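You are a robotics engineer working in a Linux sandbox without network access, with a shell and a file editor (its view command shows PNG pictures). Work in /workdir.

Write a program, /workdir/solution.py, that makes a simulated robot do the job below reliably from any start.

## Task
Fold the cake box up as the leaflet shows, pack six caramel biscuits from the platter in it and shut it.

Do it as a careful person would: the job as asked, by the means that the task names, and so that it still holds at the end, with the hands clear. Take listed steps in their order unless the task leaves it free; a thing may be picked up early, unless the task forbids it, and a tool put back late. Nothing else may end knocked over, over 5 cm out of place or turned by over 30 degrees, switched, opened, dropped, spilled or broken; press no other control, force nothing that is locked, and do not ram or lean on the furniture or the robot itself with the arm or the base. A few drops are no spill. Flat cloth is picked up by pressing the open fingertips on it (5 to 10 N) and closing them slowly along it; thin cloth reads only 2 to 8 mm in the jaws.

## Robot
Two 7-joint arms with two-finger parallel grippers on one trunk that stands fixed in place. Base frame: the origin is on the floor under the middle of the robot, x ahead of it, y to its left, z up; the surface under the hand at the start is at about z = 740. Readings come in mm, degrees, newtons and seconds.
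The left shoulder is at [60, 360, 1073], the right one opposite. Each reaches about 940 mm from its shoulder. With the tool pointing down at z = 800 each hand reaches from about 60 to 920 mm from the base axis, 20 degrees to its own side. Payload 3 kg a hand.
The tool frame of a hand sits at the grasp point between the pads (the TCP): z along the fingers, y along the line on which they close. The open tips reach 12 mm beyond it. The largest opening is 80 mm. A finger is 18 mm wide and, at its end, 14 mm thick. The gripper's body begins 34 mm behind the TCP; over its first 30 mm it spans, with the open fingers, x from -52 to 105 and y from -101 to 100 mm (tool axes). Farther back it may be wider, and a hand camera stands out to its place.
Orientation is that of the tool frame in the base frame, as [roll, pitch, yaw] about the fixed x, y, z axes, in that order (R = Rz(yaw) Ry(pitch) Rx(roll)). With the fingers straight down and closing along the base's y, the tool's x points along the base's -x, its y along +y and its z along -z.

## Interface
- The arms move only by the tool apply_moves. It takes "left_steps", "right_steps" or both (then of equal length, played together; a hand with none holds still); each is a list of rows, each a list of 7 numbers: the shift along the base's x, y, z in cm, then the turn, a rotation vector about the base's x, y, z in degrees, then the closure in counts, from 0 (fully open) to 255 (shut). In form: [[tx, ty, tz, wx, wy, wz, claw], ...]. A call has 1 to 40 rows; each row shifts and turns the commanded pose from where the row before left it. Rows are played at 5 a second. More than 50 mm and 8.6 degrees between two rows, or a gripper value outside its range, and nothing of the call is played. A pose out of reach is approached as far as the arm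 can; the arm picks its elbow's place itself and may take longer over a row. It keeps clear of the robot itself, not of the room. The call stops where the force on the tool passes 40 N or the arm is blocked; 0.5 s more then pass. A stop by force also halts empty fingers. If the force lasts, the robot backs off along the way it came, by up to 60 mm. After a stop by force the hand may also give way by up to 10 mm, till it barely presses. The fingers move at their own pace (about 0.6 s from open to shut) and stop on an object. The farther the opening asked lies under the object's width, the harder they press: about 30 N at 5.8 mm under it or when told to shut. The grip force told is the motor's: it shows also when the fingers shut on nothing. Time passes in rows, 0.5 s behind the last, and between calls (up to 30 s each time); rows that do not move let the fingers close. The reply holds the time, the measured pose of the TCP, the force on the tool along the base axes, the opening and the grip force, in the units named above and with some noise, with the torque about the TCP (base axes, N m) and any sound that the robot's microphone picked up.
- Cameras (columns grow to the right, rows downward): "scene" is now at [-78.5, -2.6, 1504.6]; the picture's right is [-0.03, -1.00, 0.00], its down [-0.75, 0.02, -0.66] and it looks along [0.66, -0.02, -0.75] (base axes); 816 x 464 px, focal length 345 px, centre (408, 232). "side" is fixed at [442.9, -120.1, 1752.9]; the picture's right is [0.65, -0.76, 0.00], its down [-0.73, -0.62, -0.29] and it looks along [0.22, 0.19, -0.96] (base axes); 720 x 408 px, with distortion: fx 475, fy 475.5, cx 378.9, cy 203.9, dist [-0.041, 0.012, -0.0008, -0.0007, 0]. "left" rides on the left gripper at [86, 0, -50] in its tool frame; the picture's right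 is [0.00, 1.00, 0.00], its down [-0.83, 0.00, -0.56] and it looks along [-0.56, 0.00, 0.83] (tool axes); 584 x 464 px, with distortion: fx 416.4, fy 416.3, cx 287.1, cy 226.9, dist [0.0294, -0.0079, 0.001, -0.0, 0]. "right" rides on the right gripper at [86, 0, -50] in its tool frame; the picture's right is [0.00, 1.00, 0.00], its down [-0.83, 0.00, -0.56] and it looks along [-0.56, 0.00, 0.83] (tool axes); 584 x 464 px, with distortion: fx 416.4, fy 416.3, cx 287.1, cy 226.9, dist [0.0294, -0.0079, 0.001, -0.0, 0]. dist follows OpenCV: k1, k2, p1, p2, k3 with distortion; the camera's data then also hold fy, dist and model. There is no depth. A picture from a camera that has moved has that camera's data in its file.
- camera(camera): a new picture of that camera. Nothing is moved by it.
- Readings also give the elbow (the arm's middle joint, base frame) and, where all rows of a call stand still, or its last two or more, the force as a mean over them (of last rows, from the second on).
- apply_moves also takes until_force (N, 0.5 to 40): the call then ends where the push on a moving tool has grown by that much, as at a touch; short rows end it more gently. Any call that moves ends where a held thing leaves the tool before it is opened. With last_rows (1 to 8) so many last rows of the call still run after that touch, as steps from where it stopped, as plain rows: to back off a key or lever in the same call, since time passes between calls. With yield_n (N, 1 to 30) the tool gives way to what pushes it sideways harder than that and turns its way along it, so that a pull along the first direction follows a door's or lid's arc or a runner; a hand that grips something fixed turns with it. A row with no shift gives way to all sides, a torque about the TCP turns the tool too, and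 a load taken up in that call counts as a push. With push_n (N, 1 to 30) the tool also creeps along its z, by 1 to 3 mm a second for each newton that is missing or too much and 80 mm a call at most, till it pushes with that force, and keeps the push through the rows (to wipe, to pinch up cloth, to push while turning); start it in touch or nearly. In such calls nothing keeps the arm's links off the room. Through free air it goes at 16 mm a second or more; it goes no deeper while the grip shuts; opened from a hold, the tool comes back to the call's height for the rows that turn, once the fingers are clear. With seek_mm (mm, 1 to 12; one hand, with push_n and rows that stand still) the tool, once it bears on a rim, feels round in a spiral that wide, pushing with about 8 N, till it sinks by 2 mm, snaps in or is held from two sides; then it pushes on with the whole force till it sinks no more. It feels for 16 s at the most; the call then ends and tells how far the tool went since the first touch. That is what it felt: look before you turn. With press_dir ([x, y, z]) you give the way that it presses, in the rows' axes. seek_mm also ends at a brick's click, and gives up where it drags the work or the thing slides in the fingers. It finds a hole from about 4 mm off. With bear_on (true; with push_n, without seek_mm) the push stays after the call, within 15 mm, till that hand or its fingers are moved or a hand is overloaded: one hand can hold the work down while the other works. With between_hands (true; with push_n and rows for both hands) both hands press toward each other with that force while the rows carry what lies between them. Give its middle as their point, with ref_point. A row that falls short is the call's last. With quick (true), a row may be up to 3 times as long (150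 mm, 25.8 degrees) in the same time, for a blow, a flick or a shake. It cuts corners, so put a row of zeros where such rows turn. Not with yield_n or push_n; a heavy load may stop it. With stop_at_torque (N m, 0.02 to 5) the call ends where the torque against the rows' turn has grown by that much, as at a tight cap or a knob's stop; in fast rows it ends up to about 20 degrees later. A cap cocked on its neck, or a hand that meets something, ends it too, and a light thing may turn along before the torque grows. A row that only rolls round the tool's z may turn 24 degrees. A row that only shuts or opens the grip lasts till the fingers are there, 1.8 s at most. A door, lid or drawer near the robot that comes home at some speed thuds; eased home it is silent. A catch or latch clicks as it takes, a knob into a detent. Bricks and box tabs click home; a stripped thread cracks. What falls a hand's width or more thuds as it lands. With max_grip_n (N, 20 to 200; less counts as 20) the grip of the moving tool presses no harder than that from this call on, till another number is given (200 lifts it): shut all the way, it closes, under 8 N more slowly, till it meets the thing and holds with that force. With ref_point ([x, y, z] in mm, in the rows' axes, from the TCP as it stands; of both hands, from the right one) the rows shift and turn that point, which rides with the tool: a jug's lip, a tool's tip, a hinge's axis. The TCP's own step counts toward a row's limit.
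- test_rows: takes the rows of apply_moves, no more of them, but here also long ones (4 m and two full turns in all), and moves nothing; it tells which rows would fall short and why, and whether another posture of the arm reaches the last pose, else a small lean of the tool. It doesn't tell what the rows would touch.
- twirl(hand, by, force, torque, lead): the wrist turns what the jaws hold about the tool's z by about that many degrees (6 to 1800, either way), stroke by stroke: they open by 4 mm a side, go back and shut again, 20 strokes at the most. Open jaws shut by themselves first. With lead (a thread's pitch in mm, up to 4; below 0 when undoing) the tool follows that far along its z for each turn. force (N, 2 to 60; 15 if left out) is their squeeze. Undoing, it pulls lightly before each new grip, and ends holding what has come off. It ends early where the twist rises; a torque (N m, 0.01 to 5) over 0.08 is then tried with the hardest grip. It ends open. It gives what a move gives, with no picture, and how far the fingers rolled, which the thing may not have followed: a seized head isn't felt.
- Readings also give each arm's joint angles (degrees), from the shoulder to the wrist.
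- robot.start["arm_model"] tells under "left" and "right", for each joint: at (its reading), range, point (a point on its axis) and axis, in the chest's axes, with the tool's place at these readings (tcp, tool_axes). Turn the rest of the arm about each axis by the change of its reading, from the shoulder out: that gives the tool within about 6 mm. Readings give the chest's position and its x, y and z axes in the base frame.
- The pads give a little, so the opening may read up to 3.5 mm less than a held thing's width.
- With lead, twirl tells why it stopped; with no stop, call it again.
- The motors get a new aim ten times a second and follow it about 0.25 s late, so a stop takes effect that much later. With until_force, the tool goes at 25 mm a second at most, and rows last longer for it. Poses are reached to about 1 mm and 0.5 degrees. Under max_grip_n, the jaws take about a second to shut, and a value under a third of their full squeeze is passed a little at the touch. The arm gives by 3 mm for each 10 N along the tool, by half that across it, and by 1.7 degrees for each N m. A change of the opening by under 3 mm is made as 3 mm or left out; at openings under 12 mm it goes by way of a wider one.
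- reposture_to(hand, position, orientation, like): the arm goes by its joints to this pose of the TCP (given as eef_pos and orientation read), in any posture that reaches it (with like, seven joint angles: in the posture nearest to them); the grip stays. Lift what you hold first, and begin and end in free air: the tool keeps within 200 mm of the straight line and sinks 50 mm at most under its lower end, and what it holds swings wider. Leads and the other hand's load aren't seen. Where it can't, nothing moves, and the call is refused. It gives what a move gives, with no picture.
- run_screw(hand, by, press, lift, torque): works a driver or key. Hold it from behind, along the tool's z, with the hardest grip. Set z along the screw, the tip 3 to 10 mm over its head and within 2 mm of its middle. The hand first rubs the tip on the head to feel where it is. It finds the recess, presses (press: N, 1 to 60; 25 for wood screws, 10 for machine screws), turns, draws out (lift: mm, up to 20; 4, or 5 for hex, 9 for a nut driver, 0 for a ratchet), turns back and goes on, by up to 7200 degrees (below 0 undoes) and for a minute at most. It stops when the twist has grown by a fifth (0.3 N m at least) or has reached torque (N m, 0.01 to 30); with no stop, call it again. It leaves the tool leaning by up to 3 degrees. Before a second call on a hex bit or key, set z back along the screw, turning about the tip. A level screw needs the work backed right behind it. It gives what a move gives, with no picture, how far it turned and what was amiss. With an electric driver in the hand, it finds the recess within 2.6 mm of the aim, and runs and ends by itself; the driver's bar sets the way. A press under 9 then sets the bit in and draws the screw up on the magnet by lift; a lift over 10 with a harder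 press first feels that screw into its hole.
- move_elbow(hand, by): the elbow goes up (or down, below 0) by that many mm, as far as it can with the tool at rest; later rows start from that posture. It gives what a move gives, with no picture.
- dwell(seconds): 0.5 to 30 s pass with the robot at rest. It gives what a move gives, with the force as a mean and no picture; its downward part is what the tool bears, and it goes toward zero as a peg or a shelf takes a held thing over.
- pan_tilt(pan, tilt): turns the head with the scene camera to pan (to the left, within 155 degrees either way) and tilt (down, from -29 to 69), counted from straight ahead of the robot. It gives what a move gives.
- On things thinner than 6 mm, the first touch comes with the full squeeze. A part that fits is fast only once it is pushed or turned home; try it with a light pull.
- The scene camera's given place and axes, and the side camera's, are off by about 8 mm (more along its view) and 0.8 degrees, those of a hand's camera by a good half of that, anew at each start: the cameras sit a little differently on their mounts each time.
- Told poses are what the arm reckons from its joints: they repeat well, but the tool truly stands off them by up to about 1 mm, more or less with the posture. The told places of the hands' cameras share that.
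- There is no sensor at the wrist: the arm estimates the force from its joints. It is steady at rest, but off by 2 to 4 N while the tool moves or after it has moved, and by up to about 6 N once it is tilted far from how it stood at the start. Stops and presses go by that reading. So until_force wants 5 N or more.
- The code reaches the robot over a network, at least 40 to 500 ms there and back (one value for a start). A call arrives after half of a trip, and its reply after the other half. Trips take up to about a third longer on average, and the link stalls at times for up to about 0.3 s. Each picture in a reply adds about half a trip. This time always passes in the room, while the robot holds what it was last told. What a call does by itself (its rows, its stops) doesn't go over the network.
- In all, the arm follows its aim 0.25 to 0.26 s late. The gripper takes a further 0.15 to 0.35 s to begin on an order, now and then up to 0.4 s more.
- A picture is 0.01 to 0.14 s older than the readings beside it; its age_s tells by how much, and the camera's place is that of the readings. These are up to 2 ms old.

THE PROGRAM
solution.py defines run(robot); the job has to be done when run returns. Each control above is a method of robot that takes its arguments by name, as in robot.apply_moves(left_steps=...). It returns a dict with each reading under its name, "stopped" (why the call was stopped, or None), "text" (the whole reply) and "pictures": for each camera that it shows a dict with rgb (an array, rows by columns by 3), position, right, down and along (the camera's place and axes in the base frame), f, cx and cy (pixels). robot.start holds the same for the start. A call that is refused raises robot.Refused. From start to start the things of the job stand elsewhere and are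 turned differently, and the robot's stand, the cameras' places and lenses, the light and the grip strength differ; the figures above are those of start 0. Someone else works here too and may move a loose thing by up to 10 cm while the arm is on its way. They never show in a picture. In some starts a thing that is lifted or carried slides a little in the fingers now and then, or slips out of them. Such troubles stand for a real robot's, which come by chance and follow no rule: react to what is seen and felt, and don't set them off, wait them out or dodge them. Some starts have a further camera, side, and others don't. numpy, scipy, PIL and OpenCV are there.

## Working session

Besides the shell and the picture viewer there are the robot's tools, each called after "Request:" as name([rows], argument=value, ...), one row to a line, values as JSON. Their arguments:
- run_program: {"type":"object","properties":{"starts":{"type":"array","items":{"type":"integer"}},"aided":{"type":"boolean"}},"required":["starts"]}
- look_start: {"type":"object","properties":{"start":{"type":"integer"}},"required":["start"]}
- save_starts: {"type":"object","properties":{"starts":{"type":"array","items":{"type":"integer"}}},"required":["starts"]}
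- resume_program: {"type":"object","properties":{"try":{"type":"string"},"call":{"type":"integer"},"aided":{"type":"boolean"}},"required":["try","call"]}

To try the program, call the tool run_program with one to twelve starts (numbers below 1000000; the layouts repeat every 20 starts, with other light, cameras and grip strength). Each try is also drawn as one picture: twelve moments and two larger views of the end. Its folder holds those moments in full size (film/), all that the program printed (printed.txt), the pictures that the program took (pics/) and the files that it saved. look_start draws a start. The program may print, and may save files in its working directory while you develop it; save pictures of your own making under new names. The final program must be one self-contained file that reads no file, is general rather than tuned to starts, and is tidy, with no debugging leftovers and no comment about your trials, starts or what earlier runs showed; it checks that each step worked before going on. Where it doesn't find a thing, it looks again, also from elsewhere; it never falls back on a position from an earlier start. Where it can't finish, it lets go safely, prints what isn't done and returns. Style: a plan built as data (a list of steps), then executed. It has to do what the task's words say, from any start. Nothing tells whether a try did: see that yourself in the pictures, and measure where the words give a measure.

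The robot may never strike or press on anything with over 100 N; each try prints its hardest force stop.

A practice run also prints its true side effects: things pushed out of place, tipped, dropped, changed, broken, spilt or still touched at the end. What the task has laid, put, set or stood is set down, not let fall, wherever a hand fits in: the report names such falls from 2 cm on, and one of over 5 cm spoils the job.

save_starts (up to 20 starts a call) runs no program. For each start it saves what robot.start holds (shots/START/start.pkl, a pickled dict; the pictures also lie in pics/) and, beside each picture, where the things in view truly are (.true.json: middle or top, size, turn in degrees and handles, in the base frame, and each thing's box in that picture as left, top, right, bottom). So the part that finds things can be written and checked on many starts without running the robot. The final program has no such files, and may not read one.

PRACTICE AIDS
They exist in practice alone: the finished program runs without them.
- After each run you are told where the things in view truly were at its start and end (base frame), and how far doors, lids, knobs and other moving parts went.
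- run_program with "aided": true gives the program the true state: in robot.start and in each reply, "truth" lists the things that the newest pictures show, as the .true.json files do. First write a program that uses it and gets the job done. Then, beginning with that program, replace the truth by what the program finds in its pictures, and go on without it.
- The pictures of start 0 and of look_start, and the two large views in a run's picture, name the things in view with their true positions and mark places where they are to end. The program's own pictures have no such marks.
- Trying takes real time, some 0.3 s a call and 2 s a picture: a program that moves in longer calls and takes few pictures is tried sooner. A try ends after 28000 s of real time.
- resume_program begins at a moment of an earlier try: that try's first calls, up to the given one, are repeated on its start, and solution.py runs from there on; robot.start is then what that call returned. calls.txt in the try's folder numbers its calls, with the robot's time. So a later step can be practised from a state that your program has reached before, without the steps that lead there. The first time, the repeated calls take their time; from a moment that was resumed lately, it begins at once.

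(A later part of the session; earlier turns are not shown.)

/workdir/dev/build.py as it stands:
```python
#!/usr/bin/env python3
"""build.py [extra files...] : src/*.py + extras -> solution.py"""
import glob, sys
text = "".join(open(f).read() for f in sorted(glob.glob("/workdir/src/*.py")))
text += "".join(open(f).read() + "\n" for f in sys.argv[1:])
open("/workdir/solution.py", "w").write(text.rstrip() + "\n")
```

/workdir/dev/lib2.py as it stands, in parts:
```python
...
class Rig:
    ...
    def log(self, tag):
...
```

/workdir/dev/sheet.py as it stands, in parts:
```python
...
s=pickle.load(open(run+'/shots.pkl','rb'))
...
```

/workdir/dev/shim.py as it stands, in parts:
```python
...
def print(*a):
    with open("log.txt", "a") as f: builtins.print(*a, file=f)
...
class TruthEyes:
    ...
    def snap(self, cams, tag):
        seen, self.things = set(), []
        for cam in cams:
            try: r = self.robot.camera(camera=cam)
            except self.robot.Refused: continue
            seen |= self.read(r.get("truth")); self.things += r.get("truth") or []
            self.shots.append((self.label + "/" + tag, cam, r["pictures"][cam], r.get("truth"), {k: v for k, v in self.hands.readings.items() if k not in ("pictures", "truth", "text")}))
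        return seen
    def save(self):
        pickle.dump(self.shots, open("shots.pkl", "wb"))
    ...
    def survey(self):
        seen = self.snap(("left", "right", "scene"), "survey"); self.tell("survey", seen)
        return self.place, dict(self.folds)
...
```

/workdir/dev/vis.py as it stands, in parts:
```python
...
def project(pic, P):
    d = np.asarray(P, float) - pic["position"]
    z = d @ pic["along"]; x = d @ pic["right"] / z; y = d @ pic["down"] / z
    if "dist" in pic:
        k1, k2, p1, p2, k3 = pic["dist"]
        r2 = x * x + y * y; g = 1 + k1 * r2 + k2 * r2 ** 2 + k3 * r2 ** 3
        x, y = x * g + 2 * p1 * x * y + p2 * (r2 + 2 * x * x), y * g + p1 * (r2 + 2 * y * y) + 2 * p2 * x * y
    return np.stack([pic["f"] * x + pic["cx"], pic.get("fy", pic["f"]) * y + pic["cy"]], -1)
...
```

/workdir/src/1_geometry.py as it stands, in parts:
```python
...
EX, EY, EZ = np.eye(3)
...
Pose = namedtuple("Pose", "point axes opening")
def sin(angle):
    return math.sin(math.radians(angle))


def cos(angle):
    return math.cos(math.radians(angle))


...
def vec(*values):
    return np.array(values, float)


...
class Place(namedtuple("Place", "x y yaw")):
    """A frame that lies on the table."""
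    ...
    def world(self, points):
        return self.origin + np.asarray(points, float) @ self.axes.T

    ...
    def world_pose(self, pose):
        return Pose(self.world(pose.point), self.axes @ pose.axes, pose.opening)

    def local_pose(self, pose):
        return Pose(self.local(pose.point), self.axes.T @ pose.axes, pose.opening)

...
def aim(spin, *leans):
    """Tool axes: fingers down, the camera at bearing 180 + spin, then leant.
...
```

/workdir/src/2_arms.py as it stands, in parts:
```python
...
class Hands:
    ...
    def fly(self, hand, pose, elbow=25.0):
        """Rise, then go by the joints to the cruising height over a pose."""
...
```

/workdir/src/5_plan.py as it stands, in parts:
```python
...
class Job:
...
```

```bash
cd /workdir && cat dev/layouts.py dev/sheet.py dev/L dev/dry.py dev/fake.py; ls runs/044_start0 runs/037_start0 | head -40; python3 - <<'E'
import pickle
for r in ("037","038","039","042","044"):
    S=pickle.load(open(f"runs/{r}_start0/shots.pkl","rb"))
    print(r,len(S))
    print([ (i,s[0],s[1]) for i,s in enumerate(S) if s[1]=="left" and "survey" in s[0]])
S=pickle.load(open(f"runs/037_start0/shots.pkl","rb"))
print({k:(v if k!='rgb' else v.shape) for k,v in S[0][2].items()})
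import json
for t in S[0][3]: print(t)
E
```

```text
import json,glob,pickle,numpy as np
for s in range(20):
    T={}
    for f in glob.glob(f'shots/{s}/pics/*.true.json'):
        for t in json.load(open(f))['things']: T[t['name']]=t
    st=pickle.load(open(f'shots/{s}/start.pkl','rb'))
    def d(n):
        t=T.get(n); return f"({t['centre'][0]:.0f},{t['centre'][1]:.0f}) {t['yaw']:.0f}" if t else '-'
    p=T.get('platter'); ymax=None
    if p:
        a=np.radians(p['yaw']); sx,sy=p['size'][:2]
        ymax=p['centre'][1]+abs(np.sin(a))*sx/2+abs(np.cos(a))*sy/2
        xmin=p['centre'][0]-abs(np.cos(a))*sx/2-abs(np.sin(a))*sy/2
    print(s,'box',d('cake box'),'platter',d('platter'),(round(xmin),round(ymax)) if p else '', 'leaf',d('cake box leaflet'),'side' in st['pictures'], [k for k in T if 'cake' not in k and k not in('platter','caramel biscuit')], np.round(st['left_eef_pos']),np.round(st['right_eef_pos']))
import sys, pickle, glob, numpy as np, cv2
run=sorted(glob.glob('/workdir/runs/*'))[-1] if len(sys.argv)<2 or sys.argv[1]=='-' else sorted(glob.glob('/workdir/runs/'+sys.argv[1]+'*'))[0]
s=pickle.load(open(run+'/shots.pkl','rb'))
sel=eval(sys.argv[2]) if len(sys.argv)>2 else range(len(s))
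cols=int(sys.argv[3]) if len(sys.argv)>3 else 4
W=int(sys.argv[4]) if len(sys.argv)>4 else 400; H=int(W*464/584)
ims=[]
for k in sel:
    tag,cam,pic=s[k][:3]
    im=pic['rgb']
    if cam in('left','right') and pic['down'][2]>0: im=im[::-1,::-1]
    if cam=='scene': im=im[130:362,230:522]
    im=cv2.resize(np.ascontiguousarray(im),(W,H),interpolation=cv2.INTER_AREA if im.shape[1]>W else cv2.INTER_CUBIC)
    cv2.putText(im,f'{k} {cam} {tag}',(4,H-8),0,0.55,(255,255,0),2); ims.append(im)
while len(ims)%cols: ims.append(np.zeros_like(ims[0]))
cv2.imwrite('/workdir/v/sheet.png',np.vstack([np.hstack(ims[i:i+cols]) for i in range(0,len(ims),cols)])[...,::-1])
#!/bin/bash
cat $(ls -d /workdir/runs/* | tail -1)/log.txt | cut -c1-${1:-170}
import sys, importlib, builtins, numpy as np
sys.path.insert(0, "/workdir"); sys.path.insert(0, "/workdir/dev")
import solution as S, fake
S.print = builtins.print; S.Hands.call = S._call
class Eyes:
    def __init__(self, robot, hands): self.hands = hands; self.folds = {"front wall": 30, "inner wall": 0}; self.n = 0
    def survey(self): return self.hands.frame, self.folds
    def confirm(self, hands): return self.hands.frame
    def peek(self, *a): pass
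    def biscuit(self, axes):
        b = self.hands.frame.local(np.array([[775, -158], [698, -147], [621, -136], [764, -233], [687, -223], [450, -20]][self.n % 6] + [748.0])); self.n += 1
        self.hands.fly("right", S.at((b[0], b[1], 130), axes, 62)); return b
S.Eyes = Eyes
robot = fake.Fake(S)
job = S.Job(robot)
first = int(sys.argv[1]) if len(sys.argv) > 1 else 0
last = int(sys.argv[2]) if len(sys.argv) > 2 else 99
st = S.PLAN[first].station
job.hands.frame = S.Place(job.edge + st.x, st.y, st.yaw) if first else S.Place(527, 110, -3)
job.survey()
for k, step in list(enumerate(S.PLAN))[first:last]:
    print("==", k, step.label, robot.calls)
    job.eyes.folds["inner wall"] = 90 if k > 9 else 0
    goal = S.Place(job.edge + step.station.x, step.station.y, step.station.yaw)
    if np.abs(np.array(job.hands.frame) - goal).max() > 1:
        (S.carry if k > 3 else S.drag)(job, goal); job.hands.frame = goal; job.survey()
    try: step.action(job, *step.arguments)
    except S.Trouble as t: print("TROUBLE", t)
    job.survey()
print(robot.calls, "calls")
"""kinematic stand-in: reports reach and clearance problems"""
import pickle, sys, math, numpy as np
from scipy.spatial.transform import Rotation as Rot
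sys.path.insert(0, "/workdir/dev")
import lib2
class Fake:
    class Refused(Exception): pass
    def __init__(self, S, start=0):
        self.S = S
        self.start = pickle.load(open(f"/workdir/shots/{start}/start.pkl", "rb"))
        self.r = {k: v for k, v in self.start.items() if k not in ("pictures",)}
        self.r["text"] = ""; self.r["stopped"] = None; self.start["text"] = ""
        self.arms = {h: S.Arm(self.start, h) for h in S.HANDS}
        self.fk = {h: lib2.Arm(self.start, h) for h in S.HANDS}
        self.q = {h: np.array(self.start[h + "_joint angles"]) for h in S.HANDS}
        self.pose = {h: [np.array(self.start[h + "_eef_pos"]), Rot.from_euler("xyz", self.start[h + "_orientation"], degrees=True).as_matrix(), 80.0] for h in S.HANDS}
        self.calls = 0; self.show = 20; self.hands = None
    def elbow(self, h): return self.fk[h].forward(self.q[h])[2][3]
    def reply(self):
        self.calls += 1
        for h, (p, R, w) in self.pose.items():
            self.r[h + "_eef_pos"] = p.tolist(); self.r[h + "_orientation"] = Rot.from_matrix(R).as_euler("xyz", degrees=True).tolist()
            self.r[h + "_width"] = 3 if w < 1 else 44 if abs(w - 40) < .1 else w
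            self.r[h + "_contact_force"] = [0, 0, max(0, 740 + 3 - (p + lib2.corners(w) @ R.T)[:, 2].min()) * 3]
        return dict(self.r)
    def where(self):
        f = sys._getframe()
        out = []
        while f:
            if f.f_code.co_filename.endswith("solution.py") and f.f_code.co_name not in ("call", "_logged", "go", "play", "run"): out.append(f"{f.f_code.co_name}:{f.f_lineno}")
            f = f.f_back
        return "<".join(out[:3])
    def clear(self):
        return lib2.clearance(*[lib2._cloud(tuple(self.pose[h]), self.elbow(h)) for h in self.S.HANDS])
    def wrist_room(self, h):
        J = self.fk[h].forward(self.q[h])[2]
        return np.linalg.norm((J[4] - J[0])[:2])
    def apply_moves(self, **kw):
        rows = {h: kw[h + "_steps"] for h in self.S.HANDS if h + "_steps" in kw}
        worst, notes = (1e9,), {}
        for i in range(len(next(iter(rows.values())))):
            for h, rr in rows.items():
                row = np.array(rr[i]); p, R, w = self.pose[h]
                assert np.linalg.norm(row[:3]) <= 5 and np.linalg.norm(row[3:6]) <= 8.6 and -1e-9 <= row[6] <= 255 + 1e-9, row
                self.pose[h] = [p + 10 * row[:3], Rot.from_rotvec(row[3:6], degrees=True).as_matrix() @ R, 80 * (1 - row[6] / 255)]
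                if not row[:6].any(): continue
                J, sw = self.arms[h].postures(self.S.Pose(*self.pose[h]))
                ok = (np.minimum(J - self.arms[h].range[:, 0], self.arms[h].range[:, 1] - J) > 2).all(1) if len(J) else np.zeros(0, bool)
                if not ok.any(): notes[h + " unreachable"] = i; continue
                d = np.linalg.norm(J[ok] - self.q[h], axis=1)
                if d.min() > 45: notes[h + " jump"] = (i, round(d.min()), self.q[h].round().tolist())
                self.q[h] = J[ok][d.argmin()]
                room = np.minimum(self.q[h] - self.arms[h].range[:, 0], self.arms[h].range[:, 1] - self.q[h])
                if room.min() < 6: notes[h + " limit"] = (i, int(room.argmin()) + 1, round(room.min()))
                if self.wrist_room(h) < 235: notes[h + " wrist near base"] = (i, round(self.wrist_room(h)))
            for h in rows:
                P, rad, names = lib2._cloud(tuple(self.pose[h]), self.elbow(h))
                d = np.hypot(np.maximum(0, 401 - P[:, 0]), np.maximum(0, P[:, 2] - 740)) - rad
                d[[n[0] == "f" and len(n) == 2 for n in names]] += 6
                if d.min() < min(8, notes.get(h + " table", (99,))[0]) and not (names[d.argmin()][0] in "fF" and self.pose[h][0][0] > 420): notes[h + " table"] = (round(d.min()), names[d.argmin()], i)
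            if i % 2 == 0 or i == len(rr) - 1:
                c = self.clear()
                if c[0] < worst[0]: worst = (*c, i)
        if worst[0] < self.show or notes: print("   ", self.where(), f"CLEAR {worst[0]:.0f} {worst[1:]}" if worst[0] < self.show else "", notes or "")
        return self.reply()
    def reposture_to(self, hand, position, orientation, like):
        q0, q1 = self.q[hand], np.array(like)
        worst, zs = (1e9,), []
        for t in np.linspace(0, 1, 9)[1:]:
            self.q[hand] = q0 + (q1 - q0) * t
            p, R, *_ = self.fk[hand].forward(self.q[hand]); self.pose[hand][:2] = p, R; zs.append(p[2] - 740)
            c = self.clear()
            if c[0] < worst[0]: worst = (*c, round(t, 2))
        self.pose[hand][:2] = np.array(position), Rot.from_euler("xyz", orientation, degrees=True).as_matrix()
        room = np.minimum(q1 - self.arms[hand].range[:, 0], self.arms[hand].range[:, 1] - q1).min()
        if worst[0] < self.show + 10 or room < 8 or q1[1] < 0 or self.wrist_room(hand) < 240 or min(zs) < 110:
            print("   fly", hand, self.where(), f"CLEAR {worst[0]:.0f} {worst[1:]} room {room:.0f} wrist {self.wrist_room(hand):.0f} zmin {min(zs):.0f}", q1.round())
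        return self.reply()
    def dwell(self, seconds): return self.reply()
    def pan_tilt(self, **k): return self.reply()
runs/037_start0:
calls.txt
film
film.png
log.txt
pics
printed.txt
shots.pkl
solution.py

runs/044_start0:
calls.txt
film
film.png
log.txt
pics
printed.txt
shots.pkl
solution.py
037 69
[(0, '/survey', 'left'), (5, 'loosen the far side/survey', 'left'), (10, 'loosen the far side/survey', 'left'), (15, 'loosen the far side/survey', 'left'), (20, 'crease the near side/survey', 'left'), (25, 'crease the near side/survey', 'left'), (30, 'crease the near side/survey', 'left'), (35, 'crease the far side/survey', 'left'), (40, 'stand the far side/survey', 'left'), (45, 'stand the near side/survey', 'left'), (50, 'stand the near side/survey', 'left'), (54, 'turn the front ears in/survey', 'left'), (60, 'turn the back ears in/survey', 'left'), (66, 'turn the back ears in/survey', 'left')]
038 51
[(0, '/survey', 'left'), (4, 'turn the front ears in/survey', 'left'), (8, 'turn the front ears in/survey', 'left'), (12, 'turn the back ears in/survey', 'left'), (16, 'square the near side/survey', 'left'), (20, 'lift the front wall/survey', 'left'), (24, 'lift the front wall/survey', 'left'), (28, 'lock the front wall/survey', 'left'), (32, 'crease the back wall/survey', 'left'), (38, 'crease the back wall/survey', 'left'), (42, 'crease the back wall/survey', 'left'), (48, 'crease the back wall/survey', 'left')]
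039 80
[(0, '/survey', 'left'), (4, 'crease the back wall/survey', 'left'), (8, 'crease the back wall/survey', 'left'), (12, 'crease the tuck flap/survey', 'left'), (17, 'crease the tuck flap/survey', 'left'), (22, 'stand the near wing/survey', 'left'), (27, 'stand the far wing/survey', 'left'), (31, 'pack a biscuit/survey', 'left'), (36, 'pack a biscuit/survey', 'left'), (41, 'pack a biscuit/survey', 'left'), (46, 'pack a biscuit/survey', 'left'), (51, 'pack a biscuit/survey', 'left'), (56, 'pack a biscuit/survey', 'left'), (61, 'pack a biscuit/survey', 'left'), (71, 'shut the lid/survey', 'left'), (77, 'shut the lid/survey', 'left')]
042 88
[(0, '/survey', 'left'), (6, 'crease the back wall/survey', 'left'), (10, 'crease the tuck flap/survey', 'left'), (15, 'crease the tuck flap/survey', 'left'), (20, 'stand the near wing/survey', 'left'), (25, 'stand the far wing/survey', 'left'), (29, 'pack a biscuit/survey', 'left'), (34, 'pack a biscuit/survey', 'left'), (39, 'pack a biscuit/survey', 'left'), (44, 'pack a biscuit/survey', 'left'), (49, 'pack a biscuit/survey', 'left'), (54, 'pack a biscuit/survey', 'left'), (59, 'pack a biscuit/survey', 'left'), (79, 'shut the lid/survey', 'left'), (85, 'shut the lid/survey', 'left')]
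044 86
[(0, '/survey', 'left'), (8, 'crease the back wall/survey', 'left'), (12, 'crease the tuck flap/survey', 'left'), (17, 'crease the tuck flap/survey', 'left'), (22, 'stand the near wing/survey', 'left'), (27, 'stand the far wing/survey', 'left'), (31, 'pack a biscuit/survey', 'left'), (36, 'pack a biscuit/survey', 'left'), (41, 'pack a biscuit/survey', 'left'), (46, 'pack a biscuit/survey', 'left'), (51, 'pack a biscuit/survey', 'left'), (56, 'pack a biscuit/survey', 'left'), (61, 'pack a biscuit/survey', 'left'), (83, 'shut the lid/survey', 'left')]
{'position': array([ 530.3,  462. , 1010.3]), 'right': array([ 1.0e+00, -6.0e-04,  2.9e-03]), 'down': array([-0.0022, -0.8268,  0.5626]), 'along': array([ 0.0021, -0.5626, -0.8268]), 'f': 416.4, 'cx': 287.1, 'cy': 226.9, 'fy': 416.3, 'dist': array([ 0.0294, -0.0079,  0.001 , -0.    ,  0.    ]), 'model': 'radial', 'age_s': 0.056, 'rgb': (464, 584, 3)}
{'name': 'cake box', 'centre': [527.0, 110.0, 741.0], 'size': [179.0, 189.0, 3.0], 'yaw': -3.0, 'tilt': 0, 'foot_top_z': [740.0, 743.0]}
{'name': 'caramel biscuit', 'centre': [764.0, -233.0, 758.0], 'size': [45.0, 44.0, 20.0], 'yaw': 82.0, 'tilt': 0, 'foot_top_z': [748.0, 768.0]}
{'name': 'cake box inside', 'top': [527.0, 112.0, 743.0], 'size': [152.0, 152.0], 'yaw': -3.0}
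{'name': 'caramel biscuit', 'centre': [775.0, -158.0, 758.0], 'size': [45.0, 44.0, 20.0], 'yaw': 122.0, 'tilt': 0, 'foot_top_z': [748.0, 768.0]}
{'name': 'caramel biscuit', 'centre': [687.0, -223.0, 758.0], 'size': [45.0, 44.0, 20.0], 'yaw': 162.0, 'tilt': 0, 'foot_top_z': [748.0, 768.0]}
{'name': 'caramel biscuit', 'centre': [698.0, -147.0, 758.0], 'size': [45.0, 44.0, 20.0], 'yaw': -158.0, 'tilt': 0, 'foot_top_z': [748.0, 768.0]}
{'name': 'caramel biscuit', 'centre': [610.0, -212.0, 758.0], 'size': [45.0, 44.0, 20.0], 'yaw': -118.0, 'tilt': 0, 'foot_top_z': [748.0, 768.0]}
{'name': 'caramel biscuit', 'centre': [621.0, -136.0, 758.0], 'size': [45.0, 44.0, 20.0], 'yaw': -78.0, 'tilt': 0, 'foot_top_z': [748.0, 768.0]}
{'name': 'cake box wall top', 'centre': [518.0, -37.0, 741.0], 'moves': 'turns', 'axis': [-1.0, 0.06, 0.0], 'pivot': [518.0, -33.0, 741.0], 'now': -0.0, 'shut_open': [90.0, 0.0]}
{'name': 'cake box front wall', 'centre': [519.0, -9.0, 741.0], 'moves': 'turns', 'axis': [-1.0, 0.06, 0.0], 'pivot': [521.0, 16.0, 741.0], 'now': -0.0, 'shut_open': [90.0, 0.0]}
{'name': 'cake box inner wall', 'centre': [516.0, -64.0, 741.0], 'handles': [[515.0, -80.0, 741.0]], 'moves': 'turns', 'axis': [-1.0, 0.06, 0.0], 'pivot': [517.0, -40.0, 741.0], 'now': 0.0, 'shut_open': [90.0, 0.0]}
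{'name': 'cake box lid', 'centre': [541.0, 343.0, 741.0], 'moves': 'turns', 'axis': [1.0, -0.06, 0.0], 'pivot': [535.0, 254.0, 741.0], 'now': 0.0, 'shut_open': [90.0, 0.0]}
{'name': 'cake box lid flap', 'centre': [548.0, 452.0, 741.0], 'handles': [[548.0, 465.0, 741.0]], 'moves': 'turns', 'axis': [1.0, -0.06, 0.0], 'pivot': [546.0, 432.0, 741.0], 'now': 0.0, 'shut_open': [90.0, 0.0]}
{'name': 'cake box left lid wing', 'centre': [437.0, 353.0, 741.0], 'handles': [[424.0, 365.0, 741.0]], 'moves': 'turns', 'axis': [0.06, 1.0, 0.0], 'pivot': [456.0, 348.0, 741.0], 'now': 0.0, 'shut_open': [90.0, 0.0]}
{'name': 'cake box right front ear', 'centre': [633.0, -17.0, 741.0], 'handles': [[627.0, -39.0, 741.0]], 'moves': 'turns', 'axis': [-1.0, 0.06, 0.0], 'pivot': [636.0, 12.0, 741.0], 'now': -0.0, 'shut_open': [90.0, 0.0]}
{'name': 'cake box right lid wing', 'centre': [645.0, 340.0, 741.0], 'handles': [[660.0, 350.0, 741.0]], 'moves': 'turns', 'axis': [-0.06, -1.0, 0.0], 'pivot': [626.0, 338.0, 741.0], 'now': 0.0, 'shut_open': [90.0, 0.0]}
```

```bash
cd /workdir && python3 dev/sheet.py 037 "[0,1,2,15,16,17,30,31,32,45,46,47]" 3 500 && cp v/sheet.png v/s1.png && python3 dev/sheet.py 044 "[0,1,2,8,9,10,27,28,29,61,62,63]" 3 500 && cp v/sheet.png v/s2.png
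```

```text
(no output)
```

View /workdir/v/s1.png

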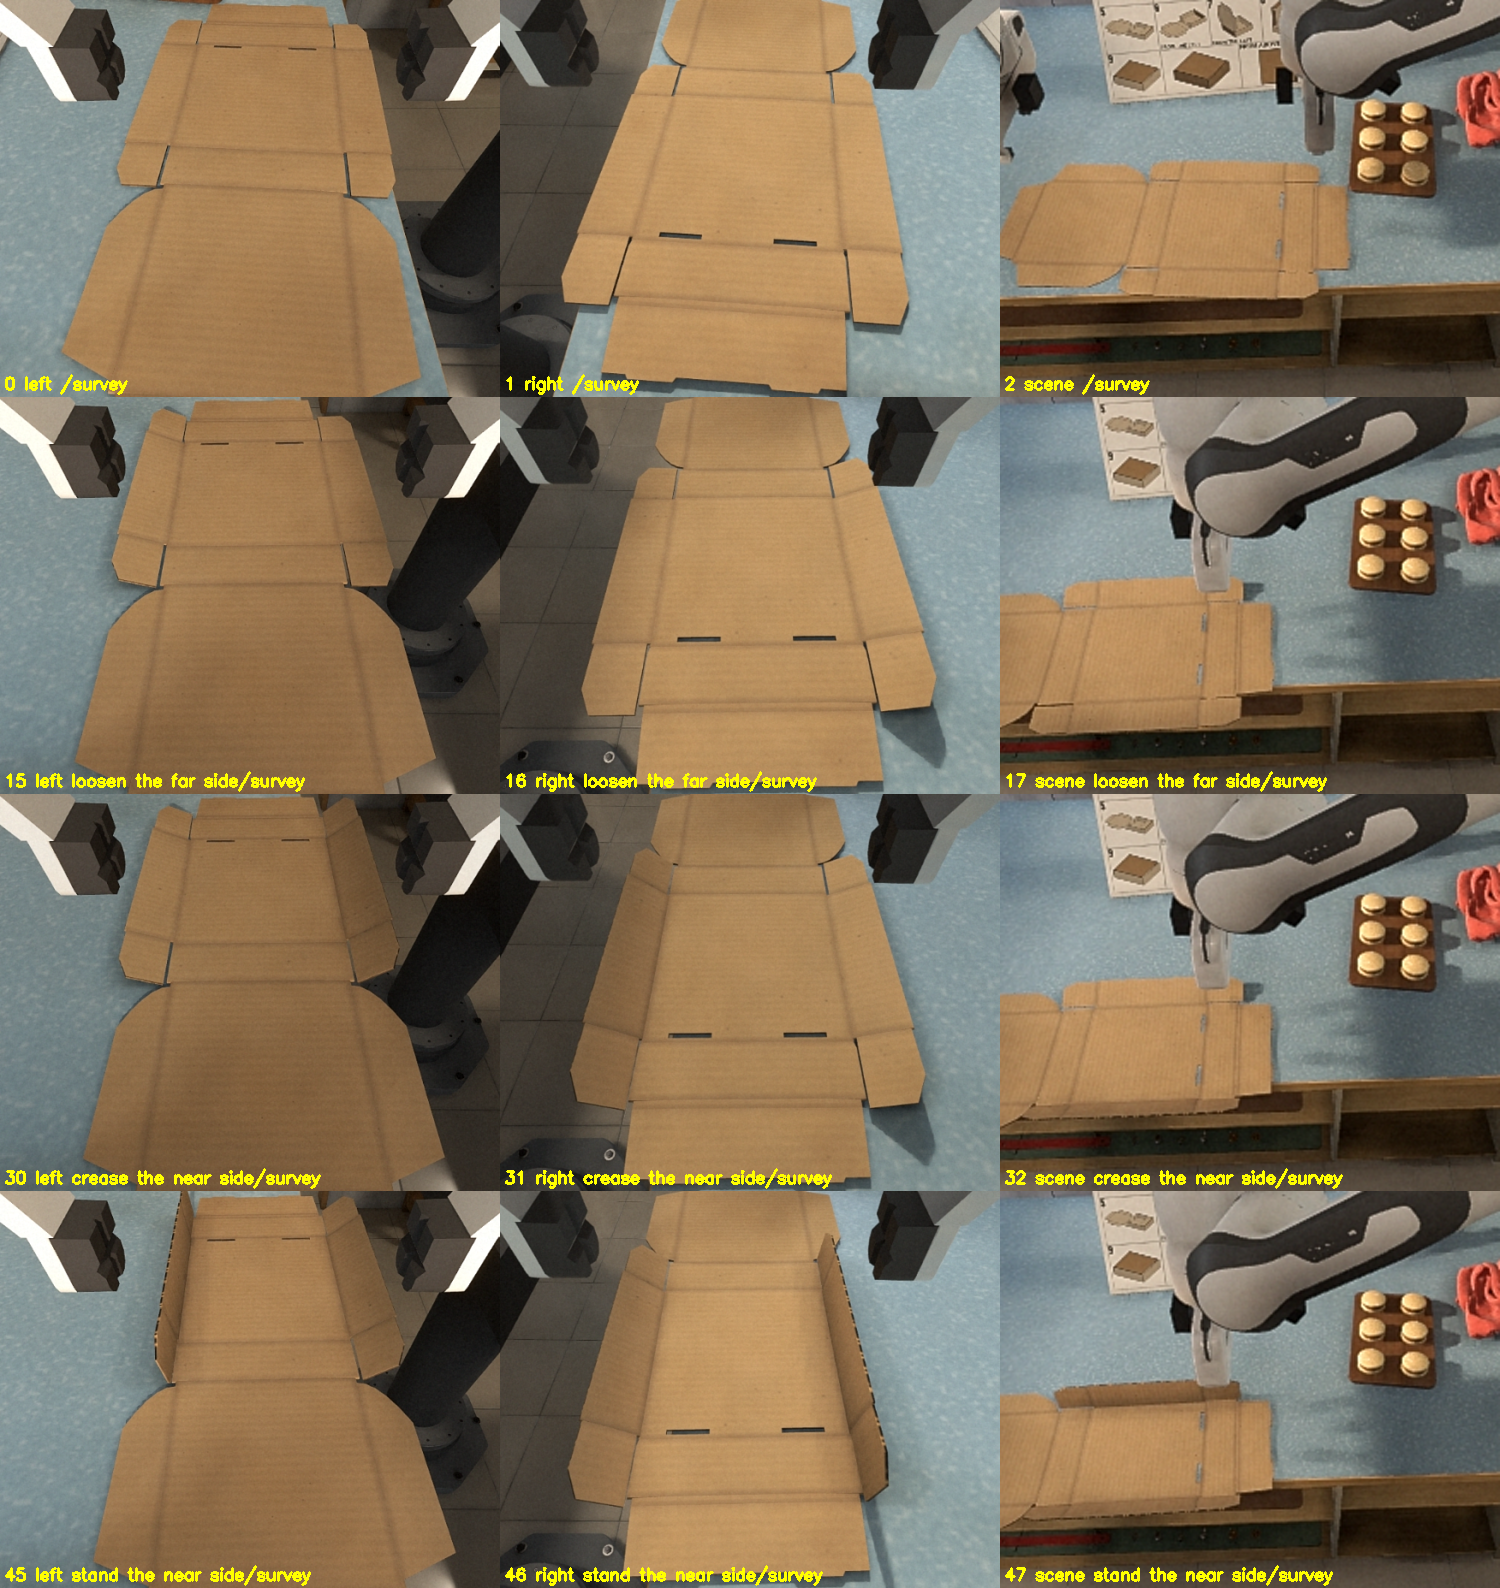

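View /workdir/v/s2.png

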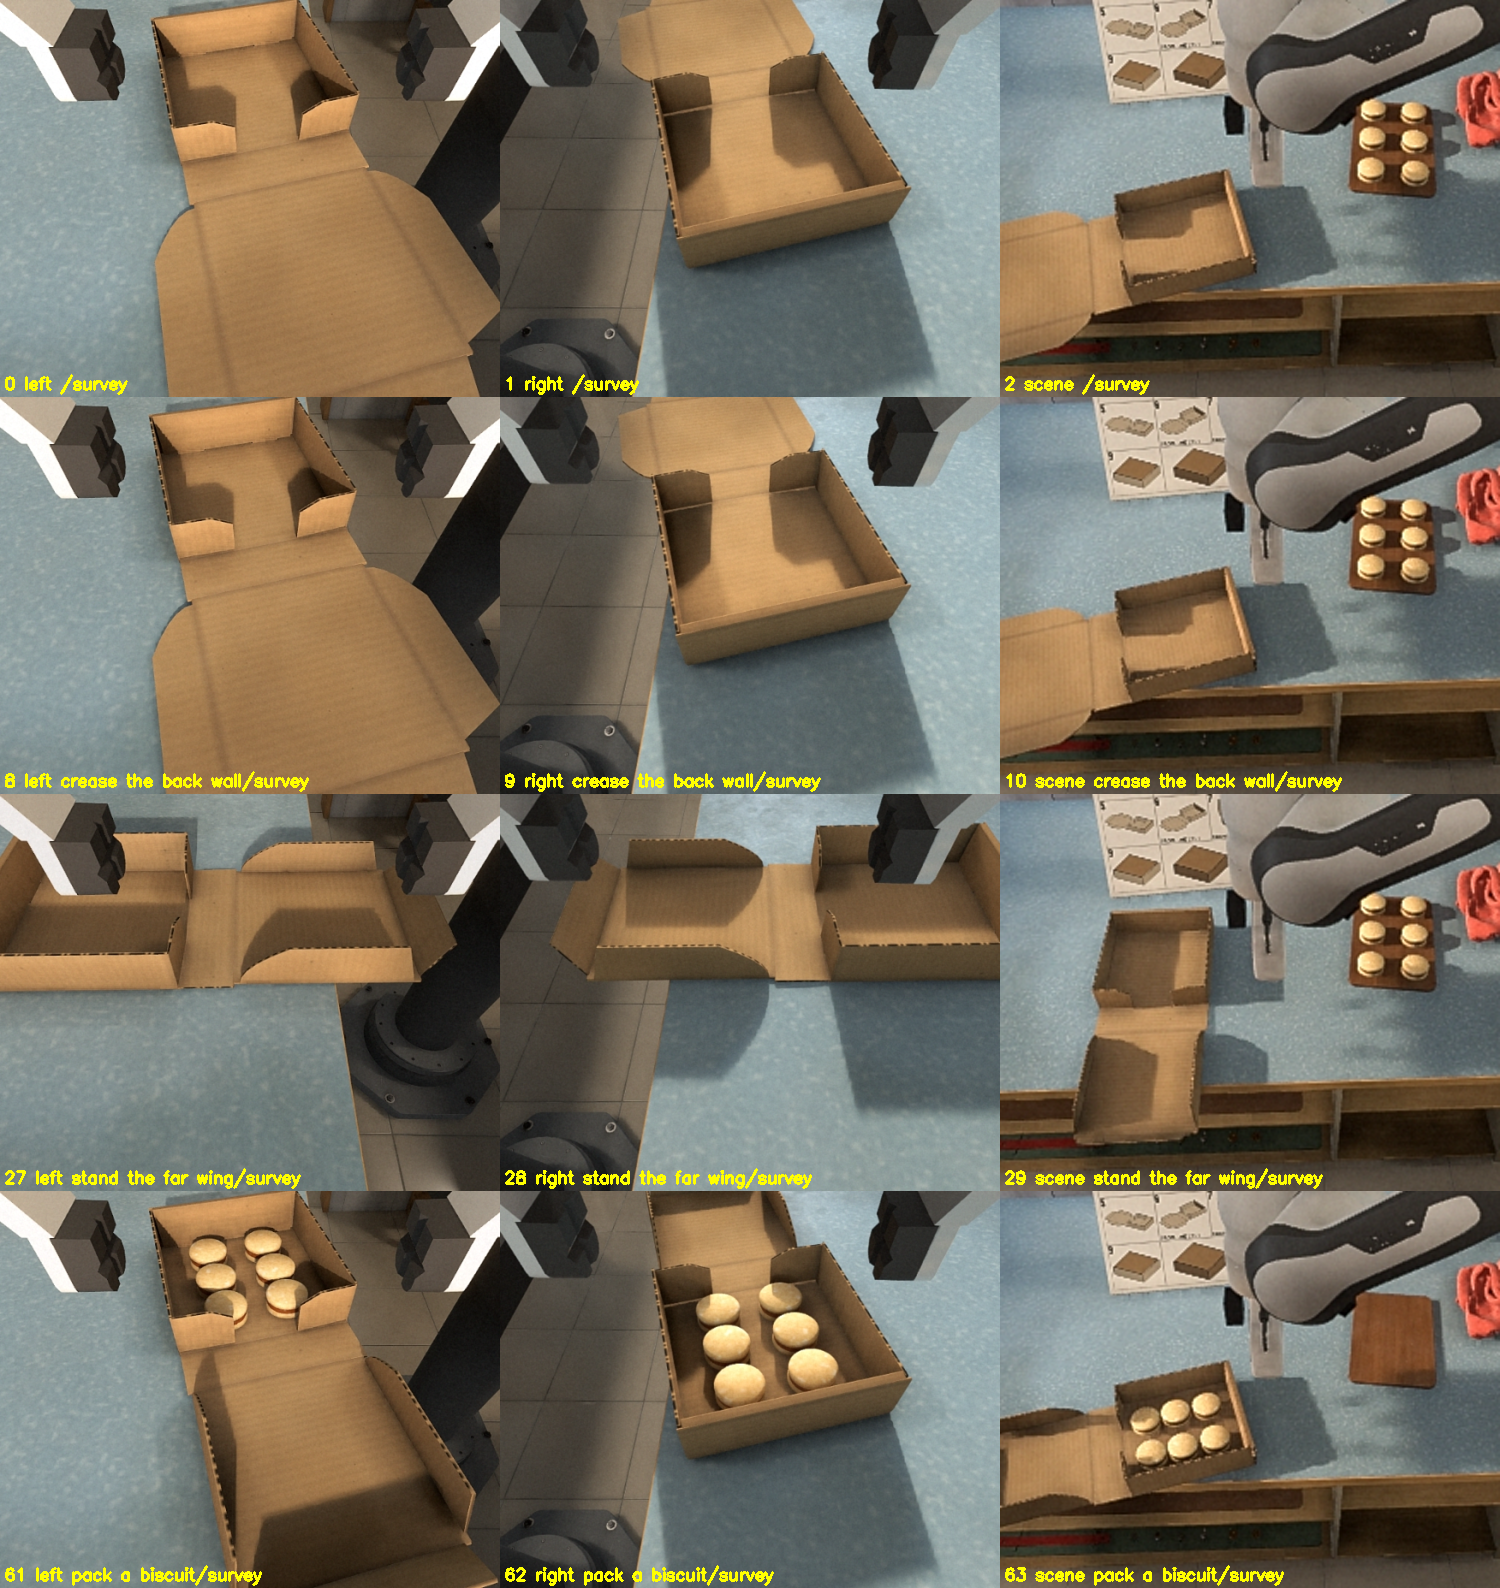

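```bash
cd /workdir && cat > dev/colours.py <<'E'
import pickle,sys,json,glob,numpy as np,cv2
sys.path.insert(0,'dev'); from vis import *
ims=[]
np.set_printoptions(precision=2,suppress=True,linewidth=200)
for s in range(20):
    st=pickle.load(open(f'shots/{s}/start.pkl','rb'))
    T={}
    for f in glob.glob(f'shots/{s}/pics/*.true.json'):
        for t in json.load(open(f))['things']: T.setdefault(t['name'],t)
    b=T['cake box']; a=np.radians(b['yaw']); R=np.array([[np.cos(a),-np.sin(a),0],[np.sin(a),np.cos(a),0],[0,0,1]])
    line=f"{s:2d} {b['size']} {b['foot_top_z']} {T['caramel biscuit']['size']} {T['platter']['size']}"
    row=[]
    for cam in ('scene','left','right'):
        pic={k:(np.array(v) if isinstance(v,list) else v) for k,v in st['pictures'][cam].items()}
        f=cv2.GaussianBlur(pic['rgb'].astype(np.float32),(0,0),1.2)+2; c=np.log(f[...,0]/f[...,2])
        def samp(P):
            q=project(pic,P).round().astype(int); H,W=c.shape
            ok=(q[:,0]>=0)&(q[:,0]<W)&(q[:,1]>=0)&(q[:,1]<(H if cam=='scene' else 340))
            return (np.median(c[q[ok,1],q[ok,0]]), np.median(f[q[ok,1],q[ok,0]].mean(1))) if ok.sum()>10 else (np.nan,0)
        g=np.array([[x,y,2] for x in range(-70,71,10) for y in range(-170,330,10)])
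        card=samp(g@R.T+[b['centre'][0],b['centre'][1],740])
        g=np.array([[x,y,740] for x in range(420,900,10) for y in range(-400,700,10)])
        q=project(pic,g).round().astype(int); H,W=c.shape
        ok=(q[:,0]>=0)&(q[:,0]<W)&(q[:,1]>=0)&(q[:,1]<(H if cam=='scene' else 340))
        v=c[q[ok,1],q[ok,0]]
        line+=f" | {cam[0]} card {card[0]:.2f} ({card[1]:.0f}) table {np.percentile(v,15):.2f}"
        im=pic['rgb'] if cam!='scene' else pic['rgb'][:, 116:700]
        row.append(cv2.resize(im,(220,175),interpolation=cv2.INTER_AREA))
    print(line); ims.append(np.hstack(row))
ims.append(ims[0]*0)
cv2.imwrite('v/starts.png',np.vstack([np.hstack(ims[i:i+3]) for i in range(0,21,3)])[...,::-1])
E
python3 dev/colours.py; python3 dev/layouts.py
```

```text
0 box (527,110) -3 platter -  leaf (947,155) -84 True [] [ 664.  214. 1047.] [ 471. -225. 1055.]
1 box (558,197) -5 platter -  leaf - True [] [ 494.  148. 1021.] [ 459. -270. 1034.]
2 box (645,196) -12 platter (625,-122) 98 (500, -34) leaf - True [] [ 620.  245. 1054.] [ 514. -260. 1041.]
3 box (619,153) 12 platter (541,-261) 20 (433, -127) leaf - True [] [ 576.  134. 1077.] [ 415. -329.  998.]
4 box (548,227) 15 platter (540,-124) -26 (424, 12) leaf - True ['red t-shirt'] [ 478.  225. 1073.] [ 623. -207. 1002.]
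5 box (629,163) 26 platter (546,-241) 85 (425, -158) leaf - True [] [ 517.  100. 1053.] [ 448. -332. 1032.]
6 box (574,10) -28 platter -  leaf - True [] [483.  42. 988.] [ 502. -437. 1028.]
7 box (587,53) 21 platter -  leaf - True [] [483.  43. 995.] [ 467. -386. 1065.]
8 box (544,237) -3 platter (547,-113) -150 (426, 24) leaf (898,194) -93 True ['red t-shirt'] [ 644.  220. 1045.] [ 617. -281. 1006.]
9 box (569,201) 7 platter (592,-81) -92 (474, -4) leaf - True [] [ 606.  206. 1043.] [ 479. -210. 1005.]
10 box (550,149) -21 platter -  leaf - True [] [479.  76. 982.] [ 485. -343. 1057.]
11 box (553,200) 15 platter (556,-151) 152 (437, -15) leaf - True [] [ 592.  224. 1036.] [ 482. -254. 1067.]
12 box (528,134) 6 platter (540,-180) -79 (413, -86) leaf - True [] [ 531.  101. 1050.] [ 531. -250. 1001.]
13 box (567,158) -16 platter (543,-191) 177 (464, -72) leaf - True [] [ 529.  145. 1077.] [ 479. -386.  992.]
14 box (613,144) -11 platter -  leaf - True ['red t-shirt'] [ 650.  177. 1072.] [ 574. -391. 1074.]
15 box (552,170) 6 platter (581,-211) -110 (447, -103) leaf (938,119) -101 True [] [ 671.  172. 1079.] [ 490. -277. 1074.]
16 box (558,196) 19 platter (631,-96) 87 (512, -17) leaf - True ['red t-shirt'] [ 579.  225. 1062.] [ 554. -299. 1013.]
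17 box (650,203) 0 platter (575,-118) -91 (458, -43) leaf - True [] [ 585.  270. 1012.] [ 521. -255.  990.]
18 box (553,56) 8 platter -  leaf (872,38) -90 True [] [655.  18. 995.] [ 412. -388. 1001.]
19 box (625,242) 4 platter -  leaf (929,221) -85 True [] [ 664.  201. 1033.] [ 503. -252. 1029.]Traceback (most recent call last):
  File "/workdir/dev/colours.py", line 11, in <module>
    line=f"{s:2d} {b['size']} {b['foot_top_z']} {T['caramel biscuit']['size']} {T['platter']['size']}"
                                                                                ~^^^^^^^^^^^
KeyError: 'platter'
```

View /workdir/v/starts.png

```text
The path /workdir/v/starts.png does not exist. Please provide a valid path.
```

```bash
cd /workdir && sed -i "s/{T\['platter'\]\['size'\]}//; s/{T\['caramel biscuit'\]\['size'\]}/{T.get('caramel biscuit',{}).get('size')}/" dev/colours.py && python3 dev/colours.py
```

```text
 0 [179.0, 189.0, 3.0] [740.0, 743.0] [45.0, 44.0, 20.0]  | s card 0.69 (138) table -0.17 | l card nan (0) table -0.15 | r card 0.66 (135) table -0.12
 1 [179.0, 189.0, 3.0] [740.0, 743.0] [45.0, 44.0, 20.0]  | s card 0.51 (92) table -0.33 | l card 0.60 (84) table -0.25 | r card nan (0) table -0.21
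 2 [179.0, 189.0, 3.0] [740.0, 743.0] [45.0, 44.0, 20.0]  | s card 0.54 (102) table -0.25 | l card 0.53 (110) table -0.26 | r card 0.52 (126) table -0.26
 3 [179.0, 189.0, 3.0] [740.0, 743.0] [45.0, 44.0, 20.0]  | s card 0.61 (81) table -0.25 | l card 0.51 (116) table -0.36 | r card nan (0) table -0.20
 4 [179.0, 189.0, 3.0] [740.0, 743.0] [45.0, 44.0, 20.0]  | s card 0.59 (113) table -0.24 | l card 0.52 (123) table -0.31 | r card -0.18 (124) table -0.23
 5 [179.0, 189.0, 3.0] [740.0, 743.0] [45.0, 44.0, 20.0]  | s card 0.52 (91) table -0.32 | l card 0.54 (97) table -0.29 | r card nan (0) table -0.21
 6 [179.0, 189.0, 3.0] [740.0, 743.0] [45.0, 44.0, 20.0]  | s card 0.63 (89) table -0.23 | l card 0.60 (81) table -0.19 | r card nan (0) table -0.18
 7 [179.0, 189.0, 3.0] [740.0, 743.0] [45.0, 44.0, 20.0]  | s card 0.54 (96) table -0.33 | l card 0.50 (101) table -0.34 | r card 0.48 (101) table -0.29
 8 [179.0, 189.0, 3.0] [740.0, 743.0] [45.0, 44.0, 20.0]  | s card 0.52 (107) table -0.31 | l card 0.51 (84) table -0.36 | r card nan (0) table -0.29
 9 [179.0, 189.0, 3.0] [740.0, 743.0] [45.0, 44.0, 20.0]  | s card 0.48 (112) table -0.29 | l card 0.48 (103) table -0.31 | r card 0.49 (123) table -0.29
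10 [179.0, 189.0, 3.0] [740.0, 743.0] [45.0, 44.0, 20.0]  | s card 0.55 (88) table -0.28 | l card 0.68 (88) table -0.12 | r card nan (0) table -0.16
11 [179.0, 189.0, 3.0] [740.0, 743.0] [45.0, 44.0, 20.0]  | s card 0.45 (115) table -0.35 | l card 0.49 (96) table -0.34 | r card 0.48 (134) table -0.29
12 [179.0, 189.0, 3.0] [740.0, 743.0] [45.0, 44.0, 20.0]  | s card 0.48 (95) table -0.38 | l card 0.59 (89) table -0.29 | r card 0.54 (108) table -0.28
13 [179.0, 189.0, 3.0] [740.0, 743.0] [45.0, 44.0, 20.0]  | s card 0.55 (122) table -0.26 | l card 0.60 (103) table -0.24 | r card nan (0) table -0.30
14 [179.0, 189.0, 3.0] [740.0, 743.0] [45.0, 44.0, 20.0]  | s card 0.39 (107) table -0.41 | l card 0.44 (115) table -0.35 | r card nan (0) table -0.34
15 [179.0, 189.0, 3.0] [740.0, 743.0] [45.0, 44.0, 20.0]  | s card 0.74 (118) table -0.15 | l card 0.80 (97) table -0.09 | r card 0.59 (140) table -0.19
16 [179.0, 189.0, 3.0] [740.0, 743.0] [45.0, 44.0, 20.0]  | s card 0.54 (97) table -0.31 | l card 0.54 (95) table -0.32 | r card nan (0) table -0.14
17 [179.0, 189.0, 3.0] [740.0, 743.0] [45.0, 44.0, 20.0]  | s card 0.57 (93) table -0.26 | l card 0.45 (98) table -0.37 | r card nan (0) table -0.13
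18 [179.0, 189.0, 3.0] [740.0, 743.0] [45.0, 44.0, 20.0]  | s card 0.58 (114) table -0.25 | l card 0.67 (94) table -0.15 | r card 0.62 (95) table -0.17
19 [179.0, 189.0, 3.0] [740.0, 743.0] [45.0, 44.0, 20.0]  | s card 0.31 (83) table -0.49 | l card 0.46 (92) table -0.34 | r card nan (0) table -0.43
```

View /workdir/v/starts.png

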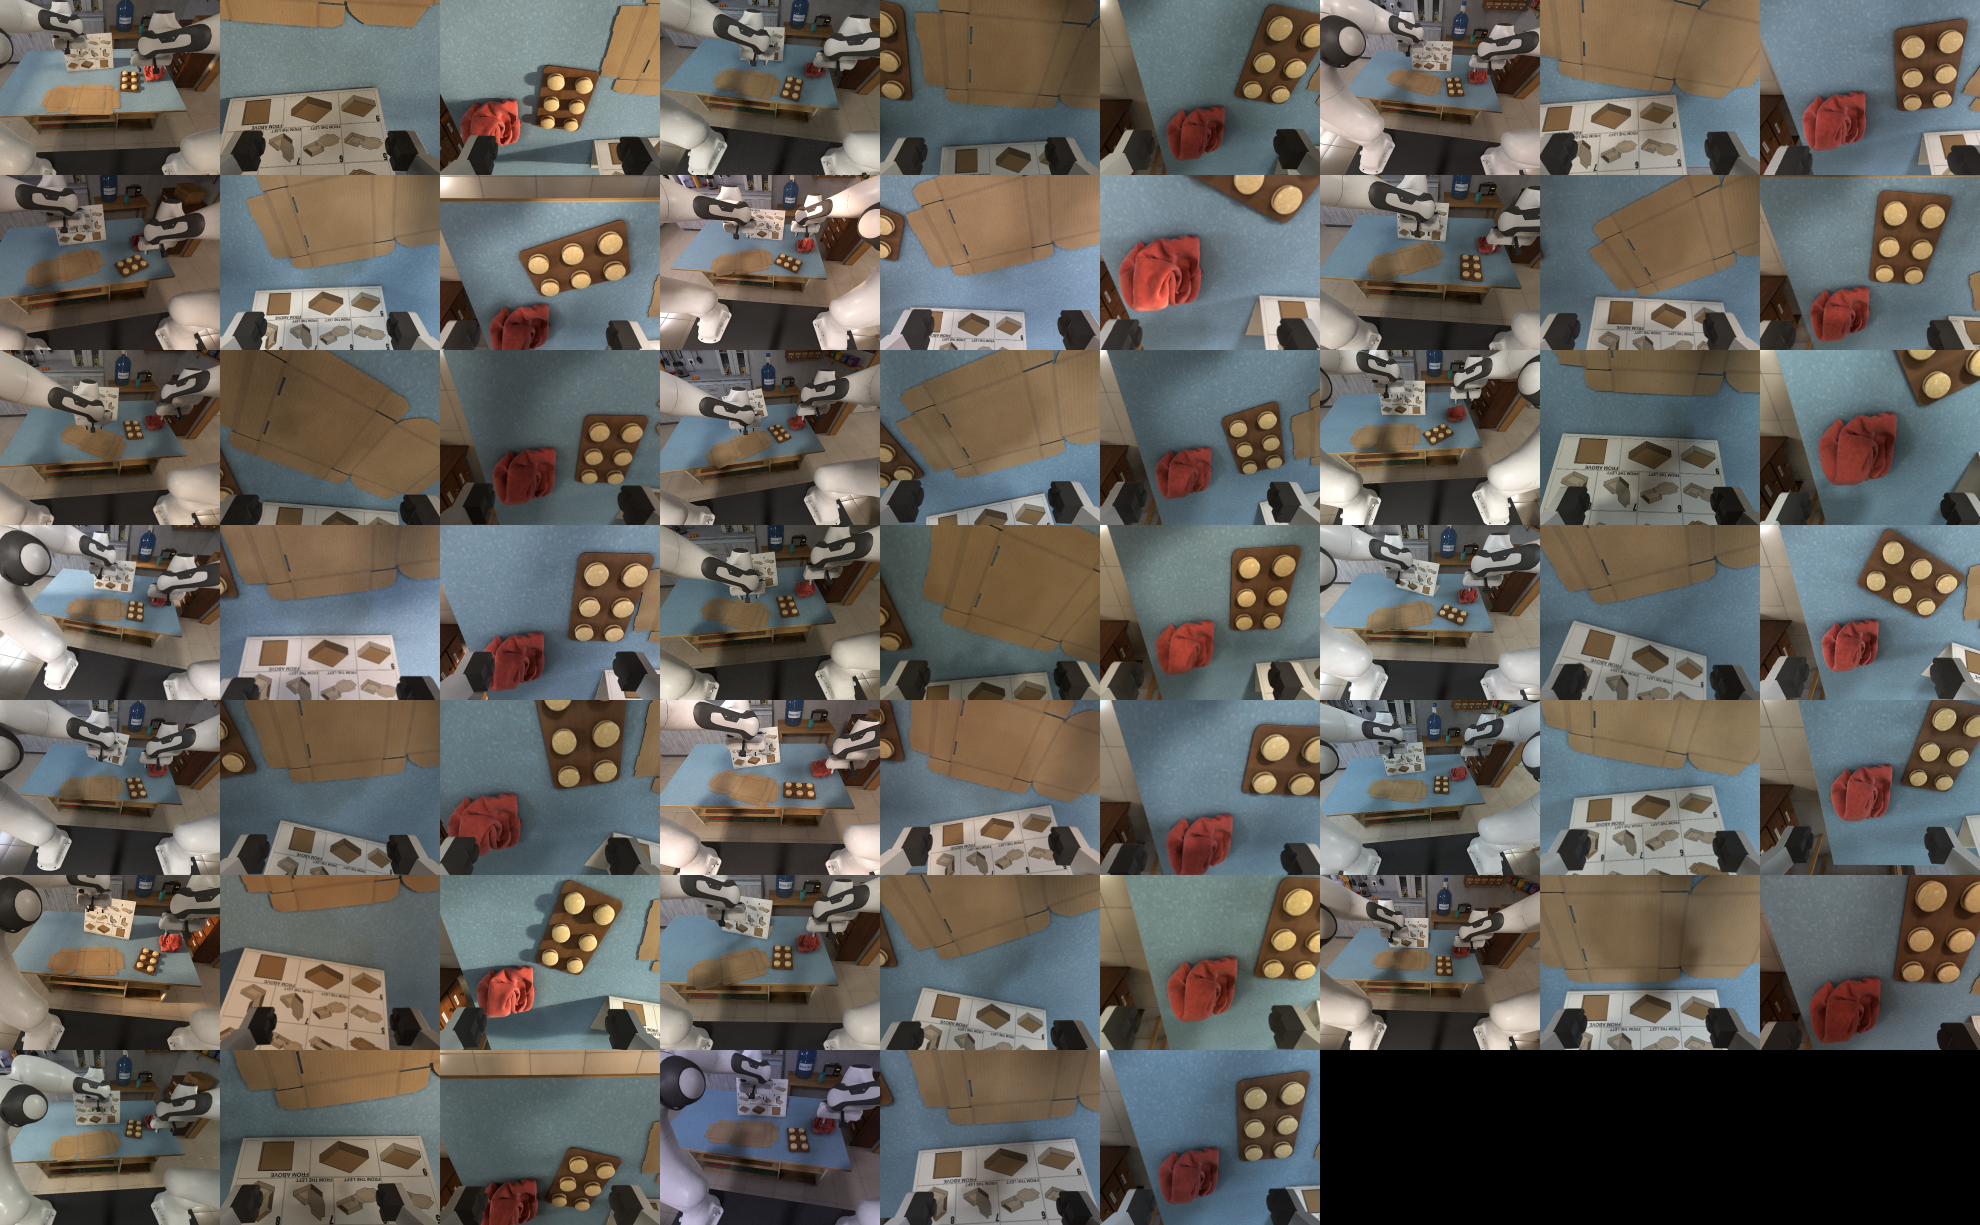

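```bash
cd /workdir && cat > dev/x.py <<'E'
def run(robot):
    job = Job(robot); hands, eyes = job.hands, job.eyes
    hands.frame = box = eyes.place
    try:
        job.survey()
        flat = Place(*box.world((0, 60, 0))[:2], 0)
        def view(hand, x, y, z, axes):
            try:
                hands.fly(hand, box.local_pose(flat.world_pose(Pose(vec(x, y, z), axes, 80.0)))); eyes.snap((hand,), "view")
            except Trouble as t: print("TROUBLE", hand, t)
        view("left", -80, 190, 220, aim(0)); view("right", -80, -160, 220, aim(0))
        view("right", 0, -260, 220, aim(90)); view("left", 0, 60, 220, aim(90))
        view("left", 0, 260, 200, aim(-90, 20 * EY)); view("right", 0, -110, 220, aim(-90))
        view("right", -100, -150, 170, aim(0, -25 * EX))
    finally:
        eyes.save()
E
python3 dev/build.py dev/shim.py dev/x.py
```

```text
(no output)
```

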